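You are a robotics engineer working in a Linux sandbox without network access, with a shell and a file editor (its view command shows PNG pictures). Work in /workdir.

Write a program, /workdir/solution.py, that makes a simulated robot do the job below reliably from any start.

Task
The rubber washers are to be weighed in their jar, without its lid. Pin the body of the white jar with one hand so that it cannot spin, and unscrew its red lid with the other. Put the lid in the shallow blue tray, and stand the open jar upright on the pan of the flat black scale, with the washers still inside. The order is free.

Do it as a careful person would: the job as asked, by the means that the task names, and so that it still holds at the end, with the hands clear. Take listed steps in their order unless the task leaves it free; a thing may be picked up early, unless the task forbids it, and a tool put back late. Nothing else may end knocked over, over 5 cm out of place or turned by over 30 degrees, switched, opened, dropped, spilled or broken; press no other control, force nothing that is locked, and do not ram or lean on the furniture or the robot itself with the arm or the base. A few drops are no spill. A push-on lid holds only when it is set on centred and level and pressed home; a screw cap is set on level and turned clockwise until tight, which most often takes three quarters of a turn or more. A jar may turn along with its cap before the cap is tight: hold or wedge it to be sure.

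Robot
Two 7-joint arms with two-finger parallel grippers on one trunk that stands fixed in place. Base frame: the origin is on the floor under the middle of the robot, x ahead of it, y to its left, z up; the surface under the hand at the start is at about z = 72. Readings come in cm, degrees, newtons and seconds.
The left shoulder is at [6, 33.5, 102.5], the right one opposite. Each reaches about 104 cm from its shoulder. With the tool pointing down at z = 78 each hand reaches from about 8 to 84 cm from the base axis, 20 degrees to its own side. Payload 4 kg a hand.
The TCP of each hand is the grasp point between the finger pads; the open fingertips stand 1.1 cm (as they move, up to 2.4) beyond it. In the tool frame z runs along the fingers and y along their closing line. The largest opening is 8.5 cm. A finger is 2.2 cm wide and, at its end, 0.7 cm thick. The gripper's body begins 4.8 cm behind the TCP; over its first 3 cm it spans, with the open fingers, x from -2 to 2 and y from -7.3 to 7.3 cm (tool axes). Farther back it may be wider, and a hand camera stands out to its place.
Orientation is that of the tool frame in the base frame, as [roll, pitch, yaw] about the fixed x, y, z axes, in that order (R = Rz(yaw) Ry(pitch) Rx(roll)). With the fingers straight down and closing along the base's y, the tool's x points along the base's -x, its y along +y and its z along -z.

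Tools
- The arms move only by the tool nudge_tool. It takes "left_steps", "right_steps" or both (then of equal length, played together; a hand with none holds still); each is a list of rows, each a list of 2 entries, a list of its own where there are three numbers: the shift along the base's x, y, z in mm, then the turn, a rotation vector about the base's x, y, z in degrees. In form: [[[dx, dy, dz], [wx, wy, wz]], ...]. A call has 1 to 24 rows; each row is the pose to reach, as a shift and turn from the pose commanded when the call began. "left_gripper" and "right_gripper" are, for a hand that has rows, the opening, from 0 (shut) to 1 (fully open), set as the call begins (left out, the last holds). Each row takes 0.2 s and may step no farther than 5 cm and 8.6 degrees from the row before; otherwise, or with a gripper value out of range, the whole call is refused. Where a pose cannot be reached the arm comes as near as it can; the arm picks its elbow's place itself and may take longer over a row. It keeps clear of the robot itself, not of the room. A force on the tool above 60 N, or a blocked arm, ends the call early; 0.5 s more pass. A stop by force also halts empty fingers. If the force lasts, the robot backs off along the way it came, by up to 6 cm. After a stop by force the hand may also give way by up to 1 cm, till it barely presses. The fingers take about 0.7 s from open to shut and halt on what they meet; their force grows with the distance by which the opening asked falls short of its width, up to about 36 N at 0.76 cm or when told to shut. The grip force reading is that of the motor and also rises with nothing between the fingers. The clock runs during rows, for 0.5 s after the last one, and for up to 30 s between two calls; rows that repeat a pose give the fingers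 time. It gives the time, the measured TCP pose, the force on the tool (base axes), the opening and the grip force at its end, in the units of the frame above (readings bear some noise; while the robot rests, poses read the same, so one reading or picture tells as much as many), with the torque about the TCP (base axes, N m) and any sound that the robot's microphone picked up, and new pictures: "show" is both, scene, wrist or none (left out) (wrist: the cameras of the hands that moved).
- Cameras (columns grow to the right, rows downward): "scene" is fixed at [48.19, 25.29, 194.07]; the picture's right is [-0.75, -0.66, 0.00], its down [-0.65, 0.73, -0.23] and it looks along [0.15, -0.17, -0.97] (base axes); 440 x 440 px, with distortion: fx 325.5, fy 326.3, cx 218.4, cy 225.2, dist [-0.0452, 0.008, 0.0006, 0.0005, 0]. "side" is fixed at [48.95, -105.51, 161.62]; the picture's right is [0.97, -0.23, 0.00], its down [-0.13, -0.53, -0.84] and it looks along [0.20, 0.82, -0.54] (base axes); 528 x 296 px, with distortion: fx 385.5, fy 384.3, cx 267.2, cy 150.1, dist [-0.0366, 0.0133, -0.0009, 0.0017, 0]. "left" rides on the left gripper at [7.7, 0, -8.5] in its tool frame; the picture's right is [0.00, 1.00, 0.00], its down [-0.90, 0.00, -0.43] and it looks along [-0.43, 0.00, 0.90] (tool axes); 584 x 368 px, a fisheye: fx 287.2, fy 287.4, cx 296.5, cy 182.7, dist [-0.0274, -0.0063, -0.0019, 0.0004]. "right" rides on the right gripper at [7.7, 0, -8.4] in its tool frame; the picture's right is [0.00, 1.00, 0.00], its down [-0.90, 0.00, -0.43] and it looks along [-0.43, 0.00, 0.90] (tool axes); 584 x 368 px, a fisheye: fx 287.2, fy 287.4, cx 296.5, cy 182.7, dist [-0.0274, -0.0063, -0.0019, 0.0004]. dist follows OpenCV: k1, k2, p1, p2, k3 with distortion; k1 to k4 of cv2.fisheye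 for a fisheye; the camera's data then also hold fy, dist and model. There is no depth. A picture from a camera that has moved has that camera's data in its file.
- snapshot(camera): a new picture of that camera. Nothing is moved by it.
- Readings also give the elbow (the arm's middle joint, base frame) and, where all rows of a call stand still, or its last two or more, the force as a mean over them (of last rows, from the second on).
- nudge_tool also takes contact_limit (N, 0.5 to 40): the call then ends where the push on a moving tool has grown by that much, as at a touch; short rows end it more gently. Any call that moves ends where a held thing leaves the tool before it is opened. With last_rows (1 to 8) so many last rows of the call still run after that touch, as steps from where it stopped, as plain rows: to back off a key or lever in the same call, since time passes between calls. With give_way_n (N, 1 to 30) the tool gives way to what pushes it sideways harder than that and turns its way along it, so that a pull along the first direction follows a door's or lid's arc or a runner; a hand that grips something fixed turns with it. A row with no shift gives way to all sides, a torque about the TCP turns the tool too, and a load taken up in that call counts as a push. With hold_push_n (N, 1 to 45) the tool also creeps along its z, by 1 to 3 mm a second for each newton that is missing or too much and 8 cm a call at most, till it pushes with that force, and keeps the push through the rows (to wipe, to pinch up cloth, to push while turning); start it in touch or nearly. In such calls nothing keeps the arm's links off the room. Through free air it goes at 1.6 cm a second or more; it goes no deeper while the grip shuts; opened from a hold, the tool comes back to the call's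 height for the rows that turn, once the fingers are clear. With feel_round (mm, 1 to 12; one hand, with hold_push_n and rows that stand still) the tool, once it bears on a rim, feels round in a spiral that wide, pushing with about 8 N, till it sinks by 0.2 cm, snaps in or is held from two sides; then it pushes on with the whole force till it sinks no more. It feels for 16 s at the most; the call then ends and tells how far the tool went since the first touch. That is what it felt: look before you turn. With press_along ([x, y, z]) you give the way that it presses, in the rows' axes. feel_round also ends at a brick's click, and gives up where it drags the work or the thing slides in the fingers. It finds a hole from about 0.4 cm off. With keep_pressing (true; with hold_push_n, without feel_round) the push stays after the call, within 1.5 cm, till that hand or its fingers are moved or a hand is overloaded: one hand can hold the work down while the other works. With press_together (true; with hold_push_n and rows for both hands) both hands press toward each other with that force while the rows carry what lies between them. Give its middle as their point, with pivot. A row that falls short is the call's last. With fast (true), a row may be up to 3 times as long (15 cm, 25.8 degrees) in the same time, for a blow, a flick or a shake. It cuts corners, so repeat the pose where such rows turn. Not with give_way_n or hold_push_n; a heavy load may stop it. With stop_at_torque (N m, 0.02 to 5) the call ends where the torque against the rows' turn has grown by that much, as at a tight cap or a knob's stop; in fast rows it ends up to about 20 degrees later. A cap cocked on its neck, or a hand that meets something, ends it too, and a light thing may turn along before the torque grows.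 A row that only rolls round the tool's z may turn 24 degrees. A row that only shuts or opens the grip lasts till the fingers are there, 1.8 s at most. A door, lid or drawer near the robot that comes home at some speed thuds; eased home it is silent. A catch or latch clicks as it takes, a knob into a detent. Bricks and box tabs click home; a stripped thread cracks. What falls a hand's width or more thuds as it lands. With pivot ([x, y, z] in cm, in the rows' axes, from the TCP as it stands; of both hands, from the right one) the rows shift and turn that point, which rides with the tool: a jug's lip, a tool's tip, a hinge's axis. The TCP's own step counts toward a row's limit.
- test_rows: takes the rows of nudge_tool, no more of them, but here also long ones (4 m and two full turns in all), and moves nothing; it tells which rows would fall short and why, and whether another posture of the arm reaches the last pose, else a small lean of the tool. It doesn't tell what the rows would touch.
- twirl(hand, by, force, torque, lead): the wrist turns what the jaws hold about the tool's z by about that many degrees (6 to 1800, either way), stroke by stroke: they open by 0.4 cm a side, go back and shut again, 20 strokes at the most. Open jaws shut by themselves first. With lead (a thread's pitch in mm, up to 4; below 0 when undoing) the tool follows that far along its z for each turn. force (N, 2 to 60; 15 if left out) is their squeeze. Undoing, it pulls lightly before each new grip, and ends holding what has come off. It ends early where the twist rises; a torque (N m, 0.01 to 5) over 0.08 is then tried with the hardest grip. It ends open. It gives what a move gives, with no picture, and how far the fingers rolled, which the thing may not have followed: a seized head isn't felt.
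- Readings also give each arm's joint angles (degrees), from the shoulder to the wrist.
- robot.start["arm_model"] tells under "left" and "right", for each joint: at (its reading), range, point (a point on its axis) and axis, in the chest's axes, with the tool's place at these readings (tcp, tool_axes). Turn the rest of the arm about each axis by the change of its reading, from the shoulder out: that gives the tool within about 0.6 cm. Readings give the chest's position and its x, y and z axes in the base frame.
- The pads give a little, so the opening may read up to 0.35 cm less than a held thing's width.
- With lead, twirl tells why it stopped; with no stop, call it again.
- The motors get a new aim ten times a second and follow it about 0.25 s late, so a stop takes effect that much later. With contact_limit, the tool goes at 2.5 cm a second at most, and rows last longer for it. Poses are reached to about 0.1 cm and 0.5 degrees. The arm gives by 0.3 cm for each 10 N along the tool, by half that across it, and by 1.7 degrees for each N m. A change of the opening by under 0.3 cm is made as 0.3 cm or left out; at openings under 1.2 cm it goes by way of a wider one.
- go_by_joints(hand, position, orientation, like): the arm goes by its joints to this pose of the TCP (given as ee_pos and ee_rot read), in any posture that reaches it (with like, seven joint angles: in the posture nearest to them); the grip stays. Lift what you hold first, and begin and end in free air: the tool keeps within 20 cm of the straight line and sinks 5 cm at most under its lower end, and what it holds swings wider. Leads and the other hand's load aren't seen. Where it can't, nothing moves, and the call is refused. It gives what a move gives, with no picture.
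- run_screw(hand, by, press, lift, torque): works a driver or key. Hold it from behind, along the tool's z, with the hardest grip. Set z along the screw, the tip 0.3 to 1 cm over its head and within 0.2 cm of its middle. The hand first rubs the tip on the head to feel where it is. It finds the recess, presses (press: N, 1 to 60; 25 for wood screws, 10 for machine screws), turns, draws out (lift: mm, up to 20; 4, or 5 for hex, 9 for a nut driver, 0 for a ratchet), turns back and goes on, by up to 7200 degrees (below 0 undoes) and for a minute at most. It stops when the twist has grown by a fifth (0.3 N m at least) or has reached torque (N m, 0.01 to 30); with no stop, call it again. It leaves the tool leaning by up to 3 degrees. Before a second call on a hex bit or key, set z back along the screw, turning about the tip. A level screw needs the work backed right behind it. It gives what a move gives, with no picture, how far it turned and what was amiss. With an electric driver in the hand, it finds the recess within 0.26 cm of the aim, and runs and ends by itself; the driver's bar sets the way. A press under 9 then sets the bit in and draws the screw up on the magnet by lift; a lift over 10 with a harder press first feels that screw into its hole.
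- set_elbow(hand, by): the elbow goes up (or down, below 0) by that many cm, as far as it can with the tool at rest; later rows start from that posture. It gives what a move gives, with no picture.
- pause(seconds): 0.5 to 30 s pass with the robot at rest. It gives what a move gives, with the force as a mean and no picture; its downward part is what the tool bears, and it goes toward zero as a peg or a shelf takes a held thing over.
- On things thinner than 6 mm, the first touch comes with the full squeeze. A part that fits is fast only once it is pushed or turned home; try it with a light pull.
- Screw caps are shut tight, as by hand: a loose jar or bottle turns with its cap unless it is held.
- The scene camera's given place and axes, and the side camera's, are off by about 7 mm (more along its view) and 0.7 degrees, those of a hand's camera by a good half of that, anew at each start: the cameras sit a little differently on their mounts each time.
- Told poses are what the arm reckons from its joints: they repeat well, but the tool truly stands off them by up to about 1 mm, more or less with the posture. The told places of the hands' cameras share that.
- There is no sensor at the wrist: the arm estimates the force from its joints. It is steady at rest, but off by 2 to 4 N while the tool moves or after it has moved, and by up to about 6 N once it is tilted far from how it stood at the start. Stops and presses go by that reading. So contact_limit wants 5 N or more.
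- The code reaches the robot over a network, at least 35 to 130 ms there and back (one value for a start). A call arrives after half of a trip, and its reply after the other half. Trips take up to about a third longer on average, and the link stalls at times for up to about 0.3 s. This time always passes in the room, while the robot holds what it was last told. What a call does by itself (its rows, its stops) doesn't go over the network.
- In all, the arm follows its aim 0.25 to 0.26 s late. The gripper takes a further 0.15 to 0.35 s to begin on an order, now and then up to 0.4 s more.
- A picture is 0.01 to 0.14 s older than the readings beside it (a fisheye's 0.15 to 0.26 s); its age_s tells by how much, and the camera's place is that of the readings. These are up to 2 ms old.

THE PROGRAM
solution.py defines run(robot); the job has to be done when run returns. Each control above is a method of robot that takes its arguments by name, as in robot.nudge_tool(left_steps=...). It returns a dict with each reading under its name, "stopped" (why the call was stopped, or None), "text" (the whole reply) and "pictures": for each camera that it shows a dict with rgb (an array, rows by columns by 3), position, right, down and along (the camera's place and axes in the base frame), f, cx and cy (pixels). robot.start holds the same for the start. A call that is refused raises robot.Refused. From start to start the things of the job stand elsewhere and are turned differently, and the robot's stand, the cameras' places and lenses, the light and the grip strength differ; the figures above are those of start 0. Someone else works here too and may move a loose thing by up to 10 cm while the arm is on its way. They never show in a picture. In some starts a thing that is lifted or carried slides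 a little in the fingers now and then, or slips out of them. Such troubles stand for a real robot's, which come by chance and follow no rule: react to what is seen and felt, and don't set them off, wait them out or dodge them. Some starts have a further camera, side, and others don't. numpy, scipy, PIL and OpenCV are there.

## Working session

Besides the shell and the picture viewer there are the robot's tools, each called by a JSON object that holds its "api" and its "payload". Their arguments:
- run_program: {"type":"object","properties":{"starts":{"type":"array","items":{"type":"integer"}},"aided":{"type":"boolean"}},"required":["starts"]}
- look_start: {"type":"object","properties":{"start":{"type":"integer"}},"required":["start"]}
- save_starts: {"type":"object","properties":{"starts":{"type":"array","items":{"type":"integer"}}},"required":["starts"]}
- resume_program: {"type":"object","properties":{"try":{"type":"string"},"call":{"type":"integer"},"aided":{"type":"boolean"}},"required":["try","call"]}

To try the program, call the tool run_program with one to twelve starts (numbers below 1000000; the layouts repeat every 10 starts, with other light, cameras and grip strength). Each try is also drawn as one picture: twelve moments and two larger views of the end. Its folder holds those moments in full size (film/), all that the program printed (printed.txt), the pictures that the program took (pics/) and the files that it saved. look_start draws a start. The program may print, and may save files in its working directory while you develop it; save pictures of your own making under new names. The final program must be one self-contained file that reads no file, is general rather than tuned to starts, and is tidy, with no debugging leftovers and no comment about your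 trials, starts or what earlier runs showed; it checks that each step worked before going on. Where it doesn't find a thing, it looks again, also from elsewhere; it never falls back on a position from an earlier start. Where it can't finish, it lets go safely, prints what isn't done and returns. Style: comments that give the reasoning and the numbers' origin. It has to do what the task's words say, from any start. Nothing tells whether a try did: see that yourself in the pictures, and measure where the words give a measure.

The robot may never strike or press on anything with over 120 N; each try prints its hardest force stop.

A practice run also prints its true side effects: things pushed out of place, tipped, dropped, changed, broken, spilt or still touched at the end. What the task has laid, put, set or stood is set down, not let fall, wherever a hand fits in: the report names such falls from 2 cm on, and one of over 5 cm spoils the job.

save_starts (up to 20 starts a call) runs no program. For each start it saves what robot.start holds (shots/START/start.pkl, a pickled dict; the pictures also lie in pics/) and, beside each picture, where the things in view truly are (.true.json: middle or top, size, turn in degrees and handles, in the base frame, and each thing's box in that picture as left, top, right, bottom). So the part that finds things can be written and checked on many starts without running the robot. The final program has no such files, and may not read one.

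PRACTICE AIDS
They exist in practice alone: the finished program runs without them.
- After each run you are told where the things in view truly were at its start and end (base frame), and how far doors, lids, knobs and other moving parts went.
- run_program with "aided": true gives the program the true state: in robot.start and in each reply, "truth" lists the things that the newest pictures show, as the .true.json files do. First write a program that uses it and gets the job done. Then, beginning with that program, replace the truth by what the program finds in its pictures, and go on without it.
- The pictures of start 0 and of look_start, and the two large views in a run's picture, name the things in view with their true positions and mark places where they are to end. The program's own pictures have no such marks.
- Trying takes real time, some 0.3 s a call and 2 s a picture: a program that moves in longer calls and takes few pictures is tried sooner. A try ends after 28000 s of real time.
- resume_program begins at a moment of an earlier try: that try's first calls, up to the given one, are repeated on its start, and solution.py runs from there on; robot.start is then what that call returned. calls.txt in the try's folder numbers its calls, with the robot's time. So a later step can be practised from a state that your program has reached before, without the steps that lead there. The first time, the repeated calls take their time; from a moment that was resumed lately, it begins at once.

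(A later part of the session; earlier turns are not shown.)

```bash
cd /workdir/dev; wc -l p*.py; cat p1_geom.py
```

```text
  163 p1_geom.py
  306 p2_find.py
  152 p3_arm.py
  415 p4_job.py
   59 p8_hooks.py
    1 p8_set.py
   41 p9_debug.py
 1137 total
from itertools import chain

import numpy as np
import cv2
from scipy.ndimage import map_coordinates
from scipy.optimize import least_squares
from scipy.spatial.transform import Rotation

UP = np.array([0.0, 0.0, 1.0])

TABLE_Z = 72.0
RIM_R, JAR_H = 3.59, 8.0
LID_R, LID_H = 4.0, 1.6
LID_TOP = 8.3
TRAY_HALF, TRAY_RIM, TRAY_FLOOR = (18.0, 13.5), 3.5, 0.3
SCALE_HALF = (11.0, 8.5)
DISPLAY_AT, DISPLAY_HALF = 8.5, (1.35, 3.15)
SCALE_H, SCALE_TOP = 1.8, 11.8
LID_BEVEL = 0.05
BENCH = (20.0, -70.0), (110.0, 80.0)


def heading(deg):
    """The level unit vector at this angle from the base's x."""
    return np.array([np.cos(np.radians(deg)), np.sin(np.radians(deg)), 0.0])


def bearing(v):
    return float(np.degrees(np.arctan2(v[1], v[0])))


def wrap(deg):
    return (deg + 180.0) % 360.0 - 180.0


def spin(rotvec_deg):
    return Rotation.from_rotvec(rotvec_deg, degrees=True).as_matrix()


def unit(v):
    return v / np.linalg.norm(v, axis=-1, keepdims=True)


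def sample(image, uv):
    """The values of a one-channel image at pixel places (..., 2), interpolated."""
    return map_coordinates(image, [uv[..., 1], uv[..., 0]], order=1, mode='nearest')


class View:
    """A picture with its lens and its camera's place; axes holds right, down, along as columns."""

    def __init__(self, picture, position=None, axes=None):
        self.rgb = np.asarray(picture['rgb'], np.float32)
        self.focal = np.array([picture['f'], picture.get('fy', picture['f'])], float)
        self.centre = np.array([picture['cx'], picture['cy']], float)
        self.fisheye = picture.get('model') == 'fisheye'
        self.dist = np.asarray(picture.get('dist', np.zeros(5)), float)
        told = np.stack([picture[k] for k in ('right', 'down', 'along')], 1)
        self.axes = Rotation.from_matrix(told).as_matrix() if axes is None else axes
        self.position = np.asarray(picture['position'] if position is None else position, float)

    def pixels(self, local):
        """Pixel places of points in the camera's own axes; far outside if behind it."""
        x, y, z = np.moveaxis(local, -1, 0)
        k = self.dist
        if self.fisheye:
            r = np.maximum(np.hypot(x, y), 1e-9)
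            angle = np.arctan2(r, z)
            a2 = angle ** 2
            s = angle * (1 + a2 * (k[0] + a2 * (k[1] + a2 * (k[2] + a2 * k[3])))) / r
            u, v = x * s, y * s
        else:
            a, b = x / np.maximum(z, 1e-3), y / np.maximum(z, 1e-3)
            r2 = a * a + b * b
            s = 1 + r2 * (k[0] + r2 * (k[1] + r2 * k[4]))
            u = a * s + 2 * k[2] * a * b + k[3] * (r2 + 2 * a * a)
            v = b * s + k[2] * (r2 + 2 * b * b) + 2 * k[3] * a * b
        uv = np.stack([u, v], -1) * self.focal + self.centre
        return np.where((z > 0.2 * np.hypot(x, y))[..., None], uv, -1e3)

    def project(self, points):
        return self.pixels((np.asarray(points, float) - self.position) @ self.axes)

    def rays(self, uv):
        """Unit directions in the base frame through pixels (n, 2)."""
        matrix = np.array([[self.focal[0], 0, self.centre[0]], [0, self.focal[1], self.centre[1]], [0, 0, 1]])
        undistort = cv2.fisheye.undistortPoints if self.fisheye else cv2.undistortPoints
        flat = undistort(np.asarray(uv, float).reshape(-1, 1, 2), matrix, self.dist).reshape(-1, 2)
        return unit(np.c_[flat, np.ones(len(flat))]) @ self.axes.T

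    def on_level(self, uv, z):
        """Where the rays through pixels meet the level z."""
        rays = self.rays(uv)
        return self.position + rays * ((z - self.position[2]) / np.minimum(rays[:, 2], -1e-3))[:, None]

    def sees(self, uv, margin=2):
        height, width = self.rgb.shape[:2]
        return ((uv >= margin) & (uv <= [width - 1 - margin, height - 1 - margin])).all(-1)


def find_edges(signal, uv, normals, reach, line=False):
    """Along each normal, the steepest rise of signal within reach pixels: its offset and its slope."""
    steps = np.arange(-reach - 0.5, reach + 0.51, 0.25)
    profile = sample(signal, uv[:, None] + steps[None, :, None] * normals[:, None])
    slope, steps = profile[:, 2:-2] if line else profile[:, 4:] - profile[:, :-4], steps[2:-2]
    best = slope.argmax(1)
    peak = slope.max(1)
    weight = np.maximum(slope - 0.5 * peak[:, None], 0) * (np.abs(steps - steps[best][:, None]) <= 1.5)
    offset = (weight * steps).sum(1) / np.maximum(weight.sum(1), 1e-9)
    return offset, np.where((best > 0) & (best < len(steps) - 1), peak, 0.0)


def pad_outline():
    """Points on the open pads' outline in the tool frame, each with a step that points outward."""
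    edges = [((1.1, 4.365, 0.85), (1.1, 4.8, 0.88), (0, 0, 1), 8),
             ((1.1, 4.9, 0.7), (1.1, 4.945, 0.35), (0, 1, 0), 5),
             ((0.7, 4.275, 1.15), (-0.8, 4.275, 1.15), (0, -1, 0), 10),
             ((-1.1, 4.305, 0.6), (-1.1, 4.305, -2.05), (0, -1, 0), 14)]
    points = np.concatenate([np.linspace(a, b, n) for a, b, _, n in edges])
    along = np.concatenate([np.tile(unit(np.subtract(b, a)), (n, 1)) for a, b, _, n in edges])
    out = np.concatenate([np.tile(o, (n, 1)) for _, _, o, n in edges])
    return [np.concatenate([p, p * [1, -1, 1]]) for p in (points, along, out)]


def outline_normals(project, points, along, out):
    """Pixel places of outline points and the outline's outward normals in the picture."""
    uv = project(points)
    tangent = project(points + 0.01 * along) - uv + 1e-12
    normals = unit(np.stack([tangent[:, 1], -tangent[:, 0]], 1))
    return uv, normals * np.sign(((project(points + 0.01 * out) - uv) * normals).sum(1))[:, None]


def calibrate_mount(views, position, axes):
    """The hand camera's true place in the tool frame, from pictures of the open fingers."""
    lens = views[0]
    signals = [np.log(cv2.GaussianBlur(v.rgb.max(2), (0, 0), 0.6) + 25) for v in views]
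    points, along, out = pad_outline()

    def project(x, p):
        return lens.pixels((p - position - x[..., None, :3]) @ (axes @ spin(x[3:]) if x.ndim == 1 else axes))

    _, normals = outline_normals(lambda p: project(np.zeros(6), p), points, along, out)
    shift = np.zeros(3)
    for span, count, gap in ((1.3, 27, 2.0), (0.12, 9, 1.0)):
        steps = np.linspace(-span, span, count)
        shifts = shift + np.stack(np.meshgrid(steps, steps, steps), -1).reshape(-1, 3)
        uv = project(shifts, points)
        rise = sum(np.clip(sample(s, uv + gap * normals) - sample(s, uv - gap * normals), -0.1, 0.3) for s in signals)
        shift = shifts[rise.sum(1).argmax()]
    x = np.r_[shift, 0, 0, 0]
    for reach in (2.5, 2.0):
        uv, normals = outline_normals(lambda p: project(x, p), points, along, out)
        found = [find_edges(s, uv, normals, reach) for s in signals]
        offset, slope = (np.array([f[k] for f in found]) for k in (0, 1))
        weight = np.clip(slope / 0.15, 0, 1) / np.sqrt(len(views))

        def misfit(y):
            moved = ((project(y, points) - uv) * normals).sum(1)
            return np.r_[((moved - offset) * weight).ravel() / 1.0, y[:3] / 0.4, y[3:] / 0.3]
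        x = least_squares(misfit, x, loss='soft_l1', f_scale=0.5).x
    moved = ((project(x, points) - uv) * normals).sum(1)
    agree = ((np.abs(moved - offset) < 0.8) & (slope > 0.05)).any(0).mean()
    return position + x[:3], axes @ spin(x[3:]), agree
```

```bash
cd /workdir/dev; cat p2_find.py
```

```text
class Plan:
    """A level grid of the base frame, onto which pictures are laid as seen from straight above."""

    def __init__(self, low, high, z, cell):
        self.cell, self.z = cell, z
        self.low = np.asarray(low, float)[:2]
        x, y = (np.arange(a, b + cell / 2, cell) for a, b in zip(self.low, high))
        self.points = np.stack(np.meshgrid(x, y, [z], indexing='ij'), -1)[:, :, 0]

    def lay(self, view):
        """The picture's colours on the grid, and which cells the camera sees."""
        uv = view.project(self.points).astype(np.float32)
        return cv2.remap(view.rgb, uv[..., 0], uv[..., 1], cv2.INTER_LINEAR), view.sees(uv)

    def cells(self, points):
        """The indices of the cells nearest to points."""
        index = np.rint((points[..., :2] - self.low) / self.cell).astype(int)
        return tuple(np.moveaxis(np.clip(index, 0, np.array(self.points.shape[:2]) - 1), -1, 0))

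    def offsets(self, radius, yaw=0.0):
        """The cells round a template's middle, in axes turned by yaw."""
        steps = np.arange(-int(radius / self.cell), int(radius / self.cell) + 1) * self.cell
        x, y = np.meshgrid(steps, steps, indexing='ij')
        c, s, _ = heading(yaw)
        return c * x + s * y, c * y - s * x


def mean_under(image, template):
    """At each cell, the image's mean under a template (a mask) centred there."""
    kernel = template.astype(np.float32)
    return cv2.filter2D(image.astype(np.float32), -1, kernel / kernel.sum(), borderType=cv2.BORDER_CONSTANT)


def peak(score):
    return np.unravel_index(score.argmax(), score.shape)


def is_red(rgb):
    r, g, b = np.moveaxis(rgb, -1, 0)
    return (r - g > 0.2 * r + 8) & (g - b < 0.25 * (r - g))


def is_blue(rgb):
    r, g, b = np.moveaxis(rgb, -1, 0)
    return b - r > 0.24 * b + 5


def spot_lid(view, z):
    """Where on the level z the picture best shows a lone red disc of the lid's size, and how well (0 to 1)."""
    plan = Plan(*BENCH, z, 0.4)
    rgb, seen = plan.lay(view)
    red = is_red(rgb) & seen
    radius = np.hypot(*plan.offsets(7))
    score = mean_under(red, radius < LID_R - 0.5) - 1.5 * mean_under(red, (radius > LID_R + 1.5) & (radius < 7))
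    score = cv2.GaussianBlur(score, (0, 0), 1.5)
    return plan.points[peak(score)], float(score.max())


def rim_points(centre, axis, radius, count=72):
    """Points round a circle, with the directions along it and outward."""
    first = unit(np.cross([0.0, 1.0, 0.0], axis))
    angles = np.linspace(0, 2 * np.pi, count, endpoint=False)[:, None]
    out = np.cos(angles) * first + np.sin(angles) * np.cross(axis, first)
    return centre + radius * out, np.cross(axis, out), out


def fit_outline(view, passes, outline, x, spread, line=False):
    """Adjust the numbers x till outline(x) lies on edges where the signal rises outward."""
    guess = x = np.asarray(x, float)
    for signal, reach in passes:
        uv, normals = outline_normals(view.project, *outline(x, x))
        offset, slope = find_edges(signal, uv, normals, reach, line)
        seen = view.sees(uv) & view.sees(uv + offset[:, None] * normals)
        weight = seen * np.clip(slope, 0, 1)
        scale, base = max(0.5, reach / 6), x

        def misses(y):
            return ((view.project(outline(y, base)[0]) - uv) * normals).sum(1) - offset

        def misfit(y):
            miss = misses(y) / scale
            return np.r_[weight * scale * np.sign(miss) * np.sqrt(np.log1p(miss ** 2)), 0.5 * (y - guess) / spread]
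        x = least_squares(misfit, x, max_nfev=15).x
    agree = seen & (np.abs(misses(x)) < 1.2) & (slope > 0.4)
    return x, agree


def axis_of(x):
    return unit(np.array([x[3], x[4], 1.0]))


def fit_lid(view, top, axis=UP, height_spread=1.0, tilt_spread=1e-3):
    """The middle of the lid's top and its axis, from its red outline; with the share of the outline that fits."""
    def outline(x, base):
        axis = axis_of(x)
        points, along, out = rim_points(x[:3], axis, LID_R)
        wall = ((view.position - rim_points(base[:3], axis_of(base), LID_R)[0]) * out).sum(1) > 0
        return points - np.where(wall[:, None], LID_H * axis, LID_BEVEL * (out + axis)), along, out

    radius_px = view.focal[0] * LID_R / np.linalg.norm(view.position - top)
    red, green, _ = np.moveaxis(cv2.GaussianBlur(view.rgb, (0, 0), 0.7), -1, 0)
    hue, plain = (green - red) / (red + 30) / 0.05, (green - red) / 6.0
    passes = [(signal, max(2.5, share * radius_px)) for signal, share in ((hue, 0.3), (hue, 0.15), (plain, 0.05), (plain, 0.03))]
    x, agree = fit_outline(view, passes, outline, np.r_[top, axis[:2] / axis[2]], [3, 3, height_spread, tilt_spread, tilt_spread])
    return x[:3], axis_of(x), agree.mean()


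def thin_lines(light, width):
    """How far each pixel stands out as part of a bright line that is about width pixels wide."""
    light = cv2.GaussianBlur(light, (0, 0), max(0.5, 0.3 * width))
    return cv2.GaussianBlur(light, (0, 0), 0.5) - cv2.GaussianBlur(light, (0, 0), max(1.5, width))


def spot_rim(view, z):
    """Where on the level z the picture best shows a bright ring of the open jar's size: the best few places."""
    plan = Plan(*BENCH, z, 0.25)
    rgb, seen = plan.lay(view)
    light = np.log(rgb.min(2) + 15) * seen
    a, b = plan.offsets(5)
    off_rim, sector = np.hypot(a, b) - RIM_R, np.degrees(np.arctan2(b, a)) % 360 // 30
    score = 0
    for k in range(12):
        inside, rim, outside = (mean_under(light, (sector == k) & (np.abs(off_rim - r) < 0.2)) for r in (-0.7, 0, 0.7))
        score = score + np.clip(rim - inside, -0.15, 0.15) + np.clip(rim - outside, -0.15, 0.15)
    guesses = []
    for _ in range(3):
        i, j = peak(score)
        guesses.append((plan.points[i, j], score[i, j] / 3.6))
        score[max(i - 8, 0):i + 9, max(j - 8, 0):j + 9] = -9
    return guesses


def fit_rim(view, top, height_spread=1.0, tilt_spread=1e-3):
    """The middle of the open jar's rim and its axis; with the share of the rim that fits."""
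    cm = view.focal[0] / np.linalg.norm(view.position - top)
    signal = thin_lines(np.log(view.rgb.min(2) + 15), 0.2 * cm) / 0.03
    passes = [(signal, max(2.0, r * cm)) for r in (1.0, 0.5, 0.2, 0.1)]
    x, agree = fit_outline(view, passes, lambda x, _: rim_points(x[:3], axis_of(x), RIM_R), np.r_[top, 0, 0],
                              [3, 3, height_spread, tilt_spread, tilt_spread], line=True)
    return x[:3], axis_of(x), agree.mean()


def box_outline(x, half, corner):
    """Points along the straight sides of a level rectangle x = (middle, yaw), with directions along and outward."""
    points, along, out = [], [], []
    for side in range(4):
        normal, tangent = heading(x[3] + 90 * side), heading(x[3] + 90 * side + 90)
        length = half[(side + 1) % 2] - corner
        steps = np.linspace(-length, length, 24)[:, None]
        points.append(x[:3] + half[side % 2] * normal + steps * tangent)
        along.append(np.tile(tangent, (24, 1)))
        out.append(np.tile(normal, (24, 1)))
    return [np.concatenate(p) for p in (points, along, out)]


def spot_tray(view, table):
    """The middle and yaw of the tray-sized rectangle that best holds the picture's blue, and how well (0 to 1)."""
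    plan = Plan(*BENCH, table + TRAY_RIM, 0.7)
    rgb, seen = plan.lay(view)
    blue = is_blue(rgb) & seen
    best = (-1.0, None)
    for yaw in range(0, 180, 4):
        a, b = plan.offsets(26, yaw)
        outside = np.maximum(np.abs(a) - TRAY_HALF[0], np.abs(b) - TRAY_HALF[1])
        band = (outside < 0) & (outside > -3)
        score = (0.4 * mean_under(blue, outside < 0) + 0.6 * mean_under(blue, band)
                 - mean_under(blue, (outside > 0) & (outside < 3)))
        best = max(best, (float(score.max()), np.r_[plan.points[peak(score)], yaw]), key=lambda p: p[0])
    return best[1], best[0]


def fit_tray(view, tray):
    """The tray's rim (middle, yaw) from its blue outline; with the share of the outline that fits."""
    def outline(x, base):
        points, along, out = box_outline(x, TRAY_HALF, 1.0)
        wall = ((view.position - box_outline(base, TRAY_HALF, 1.0)[0]) * out).sum(1) > 0
        return points + x[4] * out - wall[:, None] * TRAY_RIM * UP, along, out

    cm = view.focal[0] / np.linalg.norm(view.position - tray[:3])
    smooth = cv2.GaussianBlur(view.rgb, (0, 0), 0.8)
    signal = (smooth[..., 0] - smooth[..., 2]) / (smooth[..., 2] + 30) / 0.04
    x, agree = fit_outline(view, [(signal, max(2.5, r * cm)) for r in (2, 1, 0.4)], outline, np.r_[tray, 0], [2, 2, 0.01, 5, 0.1])
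    return x[:4], agree.mean()


def log_brightness(rgb):
    return np.log(rgb.mean(-1) + 15)


def spot_scale(view, z):
    """The middle and yaw (toward the display) of the dark slab with a lit display on the level z, and how well it shows."""
    plan = Plan(*BENCH, z, 0.5)
    rgb, seen = plan.lay(view)
    light = log_brightness(rgb)
    usual = np.median(light[seen])
    dark = np.clip((usual - light) / 0.7, 0, 1) * seen
    lit = np.clip((light - cv2.erode(light, np.ones((9, 9)))) / 0.9, 0, 1) * (rgb[..., 1] >= rgb[..., 0] - 4) * seen
    scores = []
    for yaw in range(0, 360, 6):
        a, b = plan.offsets(16, yaw)
        outside = np.maximum(np.abs(a) - SCALE_HALF[0], np.abs(b) - SCALE_HALF[1])
        off_display = np.maximum(np.abs(a - DISPLAY_AT) - DISPLAY_HALF[0], np.abs(b) - DISPLAY_HALF[1])
        slab = mean_under(dark, (outside < -0.5) & (off_display > 0.5)) - 0.7 * mean_under(dark, (outside > 0) & (outside < 2))
        display = mean_under(lit, off_display < 0) - mean_under(lit, (off_display > 0.7) & (off_display < 2) & (outside < -0.5))
        scores.append(np.maximum(slab, 0) * np.maximum(display, 0))
    scores, guesses = np.array(scores), []
    for _ in range(6):
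        k, i, j = peak(scores)
        guesses.append(np.r_[plan.points[i, j], 6 * k])
        scores[np.arange(k - 4, k + 5) % len(scores), max(i - 8, 0):i + 9, max(j - 8, 0):j + 9] = 0
    return guesses


def fit_scale(view, scale):
    """The scale's top (middle, yaw) from its dark outline and its display; with the share of them that fits."""
    def outline(x, base):
        points, along, out = box_outline(x, SCALE_HALF, 2.5)
        wall = ((view.position - box_outline(base, SCALE_HALF, 2.5)[0]) * out).sum(1) > 0
        lit, lit_along, lit_out = (p[::2] for p in box_outline(x[:4] + np.r_[DISPLAY_AT * heading(x[3]), 0], DISPLAY_HALF, 0.3))
        out = np.r_[out, -lit_out]
        return np.r_[points - wall[:, None] * 0.3 * UP, lit] + x[4] * out, np.r_[along, lit_along], out

    cm = view.focal[0] / np.linalg.norm(view.position - scale[:3])
    signal = log_brightness(cv2.GaussianBlur(view.rgb, (0, 0), 0.7)) / 0.1
    x, agree = fit_outline(view, [(signal, max(2.0, r * cm)) for r in (1.2, 0.8, 0.4)], outline, np.r_[scale, 0], [2, 2, 0.01, 5, 0.03])
    return x[:4], (agree[:96].mean() + agree[96:].mean()) / 2


def in_tray(tray, points):
    """How far points lie inside the tray's rim (below 0: outside)."""
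    offset = np.asarray(points)[..., :3] - tray[:3]
    return np.minimum(TRAY_HALF[0] - np.abs(offset @ heading(tray[3])), TRAY_HALF[1] - np.abs(offset @ heading(tray[3] + 90)))


def tray_room(views, tray):
    """A plan of the tray's floor, and at each cell the distance to the nearest wall or thing in the tray."""
    plan = Plan(tray[:2] - 24, tray[:2] + 24, tray[2] - TRAY_RIM + TRAY_FLOOR, 0.25)
    bare = np.zeros(plan.points.shape[:2], bool)
    for view in views:
        rgb, seen = plan.lay(view)
        bare |= is_blue(cv2.GaussianBlur(rgb, (0, 0), 1.0)) & seen
    bare = cv2.medianBlur(bare.astype(np.uint8), 3) & (in_tray(tray, plan.points) > 0.3)
    return plan, cv2.distanceTransform(bare.astype(np.uint8), cv2.DIST_L2, 5) * plan.cell


def clutter(views, plan):
    """How strongly each cell of the plan shows sharp edges, which things have and bare table and soft shadows lack."""
    maps = []
    for view in views:
        rgb, seen = plan.lay(view)
        light = np.log(rgb + 15)
        detail = np.abs(cv2.GaussianBlur(light, (0, 0), 0.7) - cv2.GaussianBlur(light, (0, 0), 1.6)).max(2)
        maps.append(np.where(seen, cv2.dilate(detail, np.ones((5, 5))), np.nan))
    return np.nan_to_num(np.ma.median(np.ma.masked_invalid(maps), 0).filled(1.0))


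def find_lid(view, levels, height_spread=0.01):
    """The middle of the lid's top, if the picture shows it at about one of these heights."""
    for z in levels:
        guess, score = spot_lid(view, z - 0.5)
        if score > 0.6:
            top, _, agree = fit_lid(view, np.r_[guess[:2], z], UP, height_spread, 0.05 * height_spread)
            note('lid', top, score, agree)
            if agree > 0.55:
                return top
    return None


def lid_tilt(view, top):
    """The middle of the top and the axis of a lid that may lie aslant."""
    guesses = [UP] + [unit(UP + 0.45 * heading(a)) for a in range(0, 360, 60)]
    fits = [fit_lid(view, top, axis, 1.0, 0.3) for axis in guesses]
    return max(fits, key=lambda f: f[2] - 0.1 * flat(f[1]))[:2]


def find_rim(view, levels, height_spread=0.01):
    """The middle of the open jar's rim, if the picture shows it upright at about one of these heights."""
    for z in levels:
        guess, score = spot_rim(view, z)[0]
        if score > 0.62:
            top, axis, agree = fit_rim(view, guess, height_spread, 0.05)
            note('rim', top, axis, score, agree)
            if agree > 0.85:
                return top
    return None


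def find_tray(view, table):
    guess, score = spot_tray(view, table)
    if score > 0.5:
        tray, agree = fit_tray(view, guess)
        note('tray', tray, score, agree)
        if agree > 0.55:
            return tray
    return None


def find_scale(view, table):
    for guess in spot_scale(view, table + SCALE_TOP):
        scale, agree = fit_scale(view, guess)
        if agree > 0.6:
            note('scale', scale, agree)
            return scale
    return None
```

```bash
cd /workdir/dev; cat p3_arm.py
```

```text
class Unfinished(Exception):
    """A step that could not be done."""


def stance(yaw, lean):
    """Tool axes with the camera's side toward yaw and the hand leaning that way from upright (below 0: away)."""
    c, s, _ = heading(lean)
    x, z = c * heading(yaw) - s * UP, -s * heading(yaw) - c * UP
    return np.stack([x, np.cross(z, x), z], 1)


def turn_between(before, after):
    return Rotation.from_matrix(after @ before.T).as_rotvec(degrees=True)


class Arm:
    """One arm, moved along straight lines between stances; it keeps book of the pose last commanded."""

    def __init__(self, robot, side, readings):
        self.robot, self.side, self.readings = robot, side, readings
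        self.position, self.axes = self.pose()
        self.yaw, self.lean = bearing(self.axes[:, 0]), 0.0
        model = robot.start['arm_model'][side]
        self.shoulder = np.array(robot.start['chest position']) + model['point'][1]
        self.roll_sign = np.sign(model['axis'][6][2])
        told = View(robot.start['pictures'][side])
        self.told_mount = (told.position - self.position) @ self.axes, self.axes.T @ told.axes
        self.finger_views, self.mount_fits = [], -1.0
        self.calibrate(told)

    def read(self, name):
        return np.array(self.readings[self.side + '_' + name], float)

    def pose(self):
        return self.read('ee_pos'), Rotation.from_euler('xyz', self.read('ee_rot'), degrees=True).as_matrix()

    def holds(self):
        return 7.5 < self.read('grip_width') < 8.25 and self.read('grip_force') > 10

    def calibrate(self, view):
        if self.mount_fits < 0.97:
            *mount, fits = calibrate_mount(self.finger_views + [view], *self.told_mount)
            note('mount', self.side, mount[0] - self.told_mount[0], fits)
            if fits > self.mount_fits:
                self.finger_views.append(view)
                self.mount, self.mount_fits = mount, fits

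    def placed(self, picture):
        position, axes = self.pose()
        return View(picture, position + axes @ self.mount[0], axes @ self.mount[1])

    def rest(self):
        self.readings.update(self.robot.pause(seconds=0.5))

    def look(self):
        self.rest()
        picture = self.robot.snapshot(camera=self.side)['pictures'][self.side]
        if self.read('grip_width') > 8.4:
            self.calibrate(View(picture))
        return self.placed(picture)

    def aim(self, point, yaw, lean, distance):
        """The TCP's place from which the camera has the point in the clear part of its picture, at that distance."""
        axes = stance(yaw, lean)
        return point - axes @ (self.mount[0] + distance * self.mount[1] @ [0, -np.sin(0.23), np.cos(0.23)])

    def way_round(self, yaw):
        """The yaw, give or take full turns, that leaves the last joint nearest its middle."""
        roll = self.read('joint angles')[6]
        return min((self.yaw + wrap(yaw - self.yaw) + k for k in (-360, 0, 360)),
                   key=lambda y: abs(roll + self.roll_sign * (y - self.yaw)))

    def strain(self, position, yaw, lean):
        """By how much the wrist would lie outside its comfortable range of distances from the shoulder."""
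        stretch = np.linalg.norm(position - WRIST_BACK * stance(yaw, lean)[:, 2] - self.shoulder, axis=-1)
        return np.abs(stretch - np.clip(stretch, *WRIST_RANGE))

    def nudge(self, rows, **options):
        self.readings.update(self.robot.nudge_tool(**{self.side + '_steps': rows}, **options))
        return not self.readings['stopped']

    def grip(self, opening):
        self.nudge([[[0, 0, 0], [0, 0, 0]]], **{self.side + '_gripper': opening})

    def raise_elbow(self):
        if self.read('elbow')[2] < self.shoulder[2] + 12:
            self.readings.update(self.robot.set_elbow(hand=self.side, by=30))

    def go(self, position=None, yaw=None, lean=None, step=3.0, **options):
        """Move straight to a stance, step cm a row. False if the call was stopped on the way."""
        begin = np.r_[self.position, self.yaw, self.lean, turn_between(stance(self.yaw, self.lean), self.axes)]
        end = np.r_[self.position if position is None else position,
                    self.yaw if yaw is None else yaw, self.lean if lean is None else lean, 0, 0, 0]

        def axes_at(p):
            return spin(p[5:]) @ stance(*p[3:5])
        turn = np.linalg.norm((end - begin)[3:5]) + np.linalg.norm(begin[5:])
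        count = int(np.ceil(max(np.linalg.norm((end - begin)[:3]) / step, turn / 7.0, 1)))
        path = np.linspace(begin, end, count + 1)
        for first in range(0, count, 24):
            part = path[first:first + 25]
            rows = [[(10 * (p[:3] - self.position)).tolist(), turn_between(self.axes, axes_at(p)).tolist()] for p in part[1:]]
            arrived, reached = self.nudge(rows, **options), part[-1]
            if not arrived:
                position, axes = self.pose()
                reached = min(np.linspace(part[0], part[-1], 200), key=lambda p: np.hypot(
                    np.linalg.norm(p[:3] - position), 0.1 * np.linalg.norm(turn_between(axes, axes_at(p)))))
            self.position, (self.yaw, self.lean), self.axes = reached[:3], reached[3:5], axes_at(reached)
            if not arrived:
                return False
        return True

    def fly(self, position=None, yaw=None, lean=None, **options):
        """Like go, in free air, where the measured pose must end on the commanded one; else the books are put right."""
        if not self.go(position, yaw, lean, **options):
            return False
        goal = self.position
        for attempt in range(3):
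            position, axes = self.pose()
            shift, turn = np.linalg.norm(position - goal), np.linalg.norm(turn_between(axes, self.axes))
            if shift < 0.25 and turn < 1.2:
                return True
            note('resync', shift, turn)
            self.position, self.axes = position, axes
            if attempt == 2 or shift > 3 or turn > 7 or not self.go(goal, step=1.0):
                return False

    def travel(self, position, yaw, lean, over):
        """Fly to a stance by way of the height over: up, round to the new yaw, and then there."""
        yaw = self.way_round(yaw)
        if self.position[2] < over:
            self.fly(np.r_[self.position[:2], over])
        if abs(yaw - self.yaw) > 90 and min(lean, self.lean) < -40:
            self.fly(yaw=yaw, lean=0.0)
        if position[2] < over and np.linalg.norm((position - self.position)[:2]) > 12:
            self.fly(np.r_[position[:2], over], yaw, lean)
        return self.fly(position, yaw, lean)

    def lower(self, lowest):
        """Lower what is held till it bears on something; False if it meets nothing down to this height of the TCP."""
        stopped_at = np.inf
        for _ in range(6):
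            if self.go(np.r_[self.position[:2], lowest], step=0.1, contact_limit=5) or not self.holds():
                return False
            height = self.pose()[0][2]
            if stopped_at - height < 0.05:
                self.go(np.r_[self.position[:2], height])
                return True
            stopped_at = height
        return False
```

```bash
cd /workdir/dev; sed -n 1,420p p4_job.py
```

```text
WRIST_BACK, WRIST_RANGE = 31.0, (28.0, 68.0)
PIN_LEAN, PIN_HEIGHT, PIN_SHORT, PIN_YAW = -68.0, 4.3, 0.4, 60.0
LID_LEAN, HALF_STROKE = 25.0, 35.0
PAN_AT, STOOL_R = -1.8, 19.0
THING_H = 4.5
STAND_OFFS = ((9, 12), (5.5, 4), (0, 0))
CARRY_DEPTH, HOVER = 0.65, 2.0
LOOKOUTS = {'left': ((48, 28, 20), (52, 36, 50), (50, 14, -40)), 'right': ((48, -22, 25), (52, -30, -15), (45, -25, 55))}
HAND = np.array([[x, side * y, z] for side in (-1, 0, 1) for x, y, z in (
    (-1.1, 5, 1.2), (1.1, 5, 1.2), (-1.1, 6, -2), (-2, 7.3, -5), (-2, 7.3, -8), (2, 7.3, -5), (-6.2, 3, -8), (-6.2, 3, -12),
    (10.4, 4, -8), (10.4, 4, -12), (-5, 5, -17), (-5, 5, -24), (-5, 5, -31))])


def flat(v):
    return np.linalg.norm(np.asarray(v)[..., :2], axis=-1)


def pan_of(scale):
    return scale[:3] + PAN_AT * heading(scale[3])


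def grip_place(top, height, yaw):
    """The TCP's place for the side grip on a jar of this height, with its top there."""
    return top + (PIN_HEIGHT - height) * UP - PIN_SHORT * heading(yaw)


class Job:
    def __init__(self, robot):
        self.robot, self.table = robot, TABLE_Z
        readings = dict(robot.start)
        self.left, self.right = Arm(robot, 'left', readings), Arm(robot, 'right', readings)
        self.fixed = [name for name in ('scene', 'side') if name in robot.start['pictures']]
        self.lid_laid = self.jar_stood = False

    def fixed_views(self):
        for name in self.fixed:
            yield View(self.robot.snapshot(camera=name)['pictures'][name])

    def new_views(self, arm, fixed):
        yield arm.look()
        for x, y, yaw in LOOKOUTS[arm.side]:
            yield from self.fixed_views() if fixed else ()
            arm.travel(np.array([x, y, self.table + 36]), yaw, -35, self.table + 28)
            yield arm.look()

    def search(self, name, find, arm, views=(), fixed=True):
        for view in chain(views, self.new_views(arm, fixed)):
            found = find(view)
            if found is not None:
                return found
        raise Unfinished(name + ' is not to be seen')

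    def survey(self):
        pictures = self.robot.start['pictures']
        views = [arm.placed(pictures[arm.side]) for arm in (self.right, self.left)] + [View(pictures[n]) for n in self.fixed]
        self.jar = self.search('the jar', lambda v: find_lid(v, [self.table + LID_TOP]), self.right, views)
        self.scale = self.search('the scale', lambda v: find_scale(v, self.table), self.right, views[::-1])
        self.survey_tray(views[::-1])
        self.plan = Plan(*BENCH, self.table + 0.5, 0.4)
        self.rough = clutter(views[:2] + self.tray_views, self.plan) * (flat(self.plan.points - self.jar) > 8.5)

    def view_tray(self, tray, turn=0):
        left = self.left
        yaw = bearing(tray[:3] - left.shoulder) + turn
        left.travel(left.aim(tray[:3], yaw, -25, 45), yaw, -25, self.table + 20)
        return left.look()

    def survey_tray(self, views=()):
        left = self.left
        tray, self.tray_views = self.search('the tray', lambda v: find_tray(v, self.table), left, views), []
        for turn in (0, 45, -35, 0):
            view = self.view_tray(tray, turn)
            seen = find_tray(view, self.table)
            if seen is None:
                tray = self.search('the tray', lambda v: find_tray(v, self.table), left)
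                continue
            self.tray_views = [view] + (self.tray_views if flat(seen - tray) < 1.5 else [])
            self.tray = tray = seen
            self.floor, self.room = tray_room(self.tray_views, tray)
            note('room', self.room.max())
            if self.room.max() > LID_R + 2.5:
                return
        if not self.tray_views or self.room.max() < LID_R + 0.5:
            raise Unfinished('no room for the lid is seen in the tray')

    def heights(self, points):
        """How high things may stand above the table at these places."""
        height = np.where(in_tray(self.tray, points) > -1, self.room[self.floor.cells(points)] < 1, self.rough[self.plan.cells(points)] > 0.11)
        return np.where(flat(points - pan_of(self.scale)) < STOOL_R, SCALE_TOP, THING_H * height)

    def cramped(self, points):
        """By how much points (..., n, 3) come closer than 1 cm to what stands on the table, summed over the n."""
        height = self.heights(points)
        return (np.clip(self.table + height + 1 - points[..., 2], 0, 3) * (height > 0)).sum(-1)

    def awkward(self, arm, position, yaw, lean):
        return self.cramped(position[..., None, :] + HAND @ stance(yaw, lean).T) + 5 * arm.strain(position, yaw, lean)

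    def find_jar(self, view, opened, height_spread=0.01):
        if opened:
            return find_rim(view, [self.table + JAR_H + z for z in (0, SCALE_TOP, SCALE_TOP - SCALE_H)], height_spread)
        return find_lid(view, [self.table + LID_TOP], height_spread)

    def close_in(self, opened, yaw):
        right, height = self.right, JAR_H if opened else LID_TOP
        for (back, up), leeway in zip(STAND_OFFS, (3, 1, 0.5)):
            position = grip_place(self.jar, height, yaw) - back * heading(yaw) + up * UP
            if back == 9:
                arrived = right.travel(position, yaw, PIN_LEAN, position[2] + 6 * (flat(position - right.position) > 12))
                right.raise_elbow()
            else:
                arrived = right.fly(position, step=2 if back else 0.5, **({} if back else {'contact_limit': 8}))
            seen = self.find_jar(right.look(), opened, 1.0)
            if not arrived or seen is None or np.linalg.norm(seen - self.jar) > leeway:
                return False
            self.jar = seen if back else self.jar
        return True

    def leave_jar(self):
        right = self.right
        right.grip(1)
        start, away = right.position, -heading(right.yaw)
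        if right.strain(start + np.dot(STAND_OFFS[0], [away, UP]), right.yaw, right.lean) > 2:
            away = 0 * away
        right.go(start + np.dot(STAND_OFFS[1], [away, UP]), step=0.7)
        right.fly(start + np.dot(STAND_OFFS[0], [away, UP]))

    def awkward_grip(self, grips, yaw):
        return sum(self.awkward(self.right, grips - back * heading(yaw) + up * UP, yaw, PIN_LEAN) for back, up in STAND_OFFS)

    def seek_jar(self, opened):
        self.jar = self.search('the jar', lambda v: self.find_jar(v, opened, 1.0 if v.fisheye else 0.01), self.right, fixed=not opened)

    def grip_jar(self, opened):
        right, height = self.right, JAR_H if opened else LID_TOP
        for _ in range(6):
            best = bearing(self.jar - right.shoulder) if opened else PIN_YAW
            yaw = min(np.arange(-40.0, 101, 5), key=lambda y: 0.2 * abs(y - best) + self.awkward_grip(grip_place(self.jar, height, y), y))
            note('grip yaw', yaw)
            if self.close_in(opened, yaw):
                right.grip(0)
                if right.holds():
                    return
            self.leave_jar()
            self.seek_jar(opened)
        raise Unfinished('the jar could not be gripped')

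    def work_place(self):
        tops = Plan(self.jar[:2] - 30, self.jar[:2] + 30, self.jar[2], 1.0).points
        foot = np.concatenate([rim_points(0, UP, r, n)[0] for r, n in ((1.5, 6), (3, 12), (4.5, 18))])
        rough = self.rough[self.plan.cells(tops[..., None, :] + foot)].max(-1)
        cost = (flat(tops - self.jar) + 300 * np.maximum(rough - 0.025, 0)
                + self.awkward_grip(grip_place(tops, LID_TOP, PIN_YAW), PIN_YAW)
                + sum(self.awkward(self.left, tops, PIN_YAW + turn, LID_LEAN) for turn in (-HALF_STROKE, HALF_STROKE))
                + sum(5 * np.maximum(in_tray(self.tray, self.jar + share * (tops - self.jar)) + 7, 0) for share in (0.33, 0.67, 1)))
        return tops[peak(-cost)]

    def pin_jar(self):
        right = self.right
        self.grip_jar(False)
        self.table = self.jar[2] - LID_TOP
        for _ in range(8):
            place = self.work_place()
            note('work place', place)
            carried = flat(place - self.jar) > 2.5 or abs(wrap(right.yaw - PIN_YAW)) > 1
            if carried:
                goal = np.r_[grip_place(place, LID_TOP, PIN_YAW)[:2], right.position[2]]
                if right.go(right.position + 1.2 * UP, step=0.5) and right.go(goal + 1.2 * UP, right.way_round(PIN_YAW), step=1.5):
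                    right.lower(goal[2] - 1.2)
            top, axis, agree = fit_lid(right.look(), right.pose()[0] - grip_place(0, LID_TOP, right.yaw), tilt_spread=0.05)
            note('pinned', top, axis, agree)
            if right.holds() and agree > 0.55:
                self.jar = top
                if top[2] > self.table + LID_TOP + 0.25 + LID_R * flat(axis) or (flat(axis) > 0.05 and not carried):
                    self.rough[flat(self.plan.points - top) < LID_R] += 0.05
                    continue
                if np.linalg.norm(grip_place(top, LID_TOP, PIN_YAW) - right.pose()[0]) < 0.4 and flat(axis) < 0.05:
                    return
            note('regrip')
            self.leave_jar()
            self.seek_jar(False)
            self.grip_jar(False)
        raise Unfinished('the jar could not be pinned')

    def grip_lid(self, top, yaw, lean, depth, misses):
        """Grip the lid from above, with the TCP this far under its top; the hand ends over it, open, if that fails."""
        left = self.left
        left.fly(top + 2.2 * UP, yaw, lean)
        seen, _, agree = fit_lid(left.look(), top, -stance(yaw, lean - LID_LEAN)[:, 2])
        note('grip lid', seen, agree, depth)
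        if agree < 0.55 or flat(seen - top) > 1.5:
            return None
        goal = seen - depth * UP + (0, 0.25, -0.25)[misses % 3] * heading(yaw + 90)
        if left.go(goal, step=0.4, contact_limit=8) and left.pose()[0][2] < goal[2] + 0.25:
            left.grip(0)
            if left.holds():
                return seen
            left.grip(1)
        left.go(top + 2.2 * UP, step=1)
        return None

    def lid_gives(self, lift):
        left, right = self.left, self.right
        start, level = left.position, right.pose()[0][2]
        arrived = left.go(start + lift * UP, step=0.3, **({'contact_limit': 8} if lift > 1 else {}))
        left.rest()
        note('pull', right.pose()[0][2] - level)
        return arrived and left.holds() and right.pose()[0][2] < level + 0.08

    def unscrew(self):
        left, top, free, misses = self.left, None, False, 0
        middle = left.way_round(PIN_YAW)
        for _ in range(20):
            if top is None:
                left.travel(self.jar + 6 * heading(PIN_YAW) + 12 * UP, middle, LID_LEAN, self.table + 20)
                top = find_lid(left.look(), [self.jar[2]], 1.0)
                if top is None or top[2] < self.jar[2] - 2:
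                    if self.rim_in_hand(self.right.look()) is not None:
                        return
                    top = self.jar
            if free:
                top = self.grip_lid(top, middle, LID_LEAN, CARRY_DEPTH / (1 + misses), misses)
            else:
                top = self.grip_lid(top, middle - HALF_STROKE, LID_LEAN, 0, misses)
            if top is None:
                misses += 1
                continue
            if not free:
                left.go(left.position + 0.07 * UP, middle + HALF_STROKE)
            start, was_free, free = left.position, free, self.lid_gives(0.6)
            if was_free:
                if free and self.lid_gives(2.4):
                    left.go(left.position + 11 * heading(PIN_YAW), step=1.5)
                    if left.holds():
                        return
                free, misses, top = False, misses + 1, None
            if left.holds():
                left.go(start, step=0.3, contact_limit=12)
            left.grip(1)
            left.go(np.r_[left.position[:2], max(left.position[2], self.jar[2] + 2.6)], step=1)
        raise Unfinished('the lid does not come off')

    def lid_yaw(self, top):
        left = self.left
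        return left.way_round(min(np.arange(-90.0, 131, 10), key=lambda y: self.awkward(left, top, y, LID_LEAN) + 0.02 * abs(y - PIN_YAW)
                                  + 3 * max(22 - flat(top + 15 * heading(y) - self.right.position), 0)))

    def lay_lid(self):
        left = self.left
        for attempt in range(4):
            spot = self.floor.points[peak(cv2.GaussianBlur(self.room, (0, 0), 3))]
            spot[2] = self.table + TRAY_FLOOR
            yaw, carry = self.lid_yaw(spot + LID_H * UP), self.table + THING_H + 1.5 + LID_H
            note('lid place', spot, wrap(yaw))
            if left.position[2] < carry:
                left.fly(np.r_[left.position[:2], carry], step=1)
            if left.holds():
                left.fly(np.r_[spot[:2], carry], yaw, LID_LEAN, step=2)
            view = left.look()
            if not left.holds():
                return
            landing = Plan(spot[:2] - 5, spot[:2] + 5, spot[2], 0.25)
            rgb, seen = landing.lay(view)
            rgb = rgb[seen & (flat(landing.points - spot) < LID_R + 0.5)]
            note('landing', is_blue(rgb).mean(), is_red(rgb).mean())
            if (is_blue(rgb) | is_red(rgb)).mean() > 0.9 or attempt > 1:
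                left.go(spot + (LID_H + 0.8) * UP, step=0.5, contact_limit=6)
                if left.lower(spot[2] + LID_H - 0.8) and left.position[2] < spot[2] + LID_H + 1.5:
                    left.grip(1)
                    left.go(left.position + 7 * UP, step=1)
                    top = find_lid(left.look(), [spot[2] + LID_H], 1.0)
                    self.lid_laid = top is not None and in_tray(self.tray, top) > LID_R - 0.5 and top[2] < spot[2] + LID_H + 0.8
                    return
            if not left.holds():
                return
            self.survey_tray()
        raise Unfinished('the lid finds no rest in the tray')

    def fetch_lid(self, misses):
        left = self.left
        levels = [self.table + LID_H + z for z in (0, THING_H / 2, THING_H)]
        top = self.search('the lid', lambda v: find_lid(v, levels, 1.0), left)
        yaw = self.lid_yaw(top)
        left.travel(top + 12 * UP, yaw, LID_LEAN, self.table + 22)
        view = left.look()
        top = find_lid(view, [top[2]] + levels, 1.0)
        if top is None:
            return
        top, axis = lid_tilt(view, top)
        tilt = np.degrees(np.arccos(axis[2]))
        note('fallen', top, axis, tilt)
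        yaw, lean = (left.way_round(bearing(-axis)), LID_LEAN - tilt) if tilt > 8 else (self.lid_yaw(top), LID_LEAN)
        left.fly(top + 9 * UP, yaw, lean)
        self.grip_lid(top, yaw, lean, -0.1, misses)

    def rim_in_hand(self, view):
        right = self.right
        held = right.position - grip_place(0, JAR_H, right.yaw)
        top, axis, agree = max((fit_rim(view, held - slid * UP, 1.0, 0.1) for slid in (0, 1.2, 2.4)), key=lambda f: f[2])
        note('in hand', top - held, axis, agree)
        return top - right.position if agree > 0.7 and right.holds() else None

    def beside_scale(self):
        pan = pan_of(self.scale)
        yaw = self.right.way_round(bearing(pan - self.right.shoulder))
        places = [pan + (PIN_HEIGHT + HOVER) * UP - 27 * heading(yaw - aside) for aside in (42, 52, 62, 32)]
        return sorted(places, key=lambda p: self.right.strain(p, yaw, PIN_LEAN)), yaw

    def carry_to_scale(self):
        right = self.right
        places, yaw = self.beside_scale()
        for position in places:
            clear = position[2] if flat(self.scale[:3] - right.position) < STOOL_R + 7 else self.table + PIN_HEIGHT + THING_H
            clear = max(clear, right.position[2])
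            for point, turned in ((np.r_[right.position[:2], clear], None), (np.r_[position[:2], clear], yaw), (position, yaw)):
                if right.holds() and np.linalg.norm(point - right.position) > 0.2:
                    right.fly(point, turned, step=1.5)
            view = right.look()
            seen = find_scale(view, self.table)
            if seen is not None or not right.holds():
                self.scale = self.scale if seen is None else seen
                return view
        self.scale = self.search('the scale', lambda v: find_scale(v, self.table), self.left)
        return view

    def stand_jar(self):
        right = self.right
        for _ in range(6):
            if not right.holds() or self.rim_in_hand(right.look()) is None:
                self.put_jar_down()
                self.seek_jar(True)
                self.grip_jar(True)
            rim = self.rim_in_hand(self.carry_to_scale())
            if rim is None:
                continue
            pan = pan_of(self.scale)
            goal = pan + JAR_H * UP - rim
            if goal[2] + HOVER > right.position[2] + 0.4:
                right.fly(np.r_[right.position[:2], goal[2] + HOVER], step=1)
            if not right.fly(goal + HOVER * UP, right.way_round(bearing(pan - right.shoulder)), step=1.5):
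                continue
            rim = self.rim_in_hand(right.look())
            if rim is None:
                continue
            goal = pan + JAR_H * UP - rim
            right.go(goal + 0.8 * UP, step=0.5, contact_limit=6)
            if right.lower(goal[2] - 1.0):
                note('contact', right.position[2] - goal[2])
                self.leave_jar()
                self.jar_stood = self.jar_on_pan()
                if self.jar_stood:
                    return
        raise Unfinished('the jar does not stand on the scale')

    def jar_on_pan(self):
        places, yaw = self.beside_scale()
        self.right.fly(places[0] + 8 * UP, yaw)
        view = self.right.look()
        scale = find_scale(view, self.table)
        self.scale = self.scale if scale is None else scale
        top = find_rim(view, [self.scale[2] + JAR_H], 1.0)
        note('on pan', scale is not None, top is not None and top - pan_of(self.scale))
        return top is not None and flat(top - pan_of(self.scale)) < 2.5 and abs(top[2] - JAR_H - self.scale[2]) < 0.8

    def lid_left_tray(self):
        view = self.left.look()
        tray, top = find_tray(view, self.table), find_lid(view, [self.table + TRAY_FLOOR + LID_H], 1.0)
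        return tray is not None and top is not None and in_tray(tray, top) < 0

    def put_jar_down(self):
        if self.right.holds():
            self.right.lower(self.table + PIN_HEIGHT - 1.2)
        self.leave_jar()

    def let_go(self):
        left, right = self.left, self.right
        if left.holds():
            if left.lean != LID_LEAN:
                left.fly(lean=LID_LEAN)
            left.lower(self.table + LID_H - 0.8)
        left.grip(1)
        left.fly(np.r_[left.position[:2], max(left.position[2], self.table + 28)])
        if right.read('grip_width') < 8.4:
            self.put_jar_down()

    def do(self):
        self.survey()
        self.pin_jar()
        self.unscrew()
        for misses in range(8):
            if self.left.holds():
                self.lay_lid()
            self.left.grip(1)
            self.view_tray(self.tray)
            if not (self.jar_stood and self.jar_on_pan()):
                self.jar_stood = False
                self.stand_jar()
            if self.lid_laid and not self.lid_left_tray():
                return
            self.lid_laid = False
            self.fetch_lid(misses)
        raise Unfinished('the lid could not be picked up again')


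def run(robot):
    job = Job(robot)
    try:
        job.do()
        print('The lid lies in the tray, and the open jar stands on the scale.')
    except (Unfinished, robot.Refused) as trouble:
        undone = [step for step, done in (('the lid in the tray', job.lid_laid), ('the open jar on the scale', job.jar_stood)) if not done]
        print('Stopped, as %s. Not done: %s.' % (trouble, ' and '.join(undone)))
        job.let_go()
```

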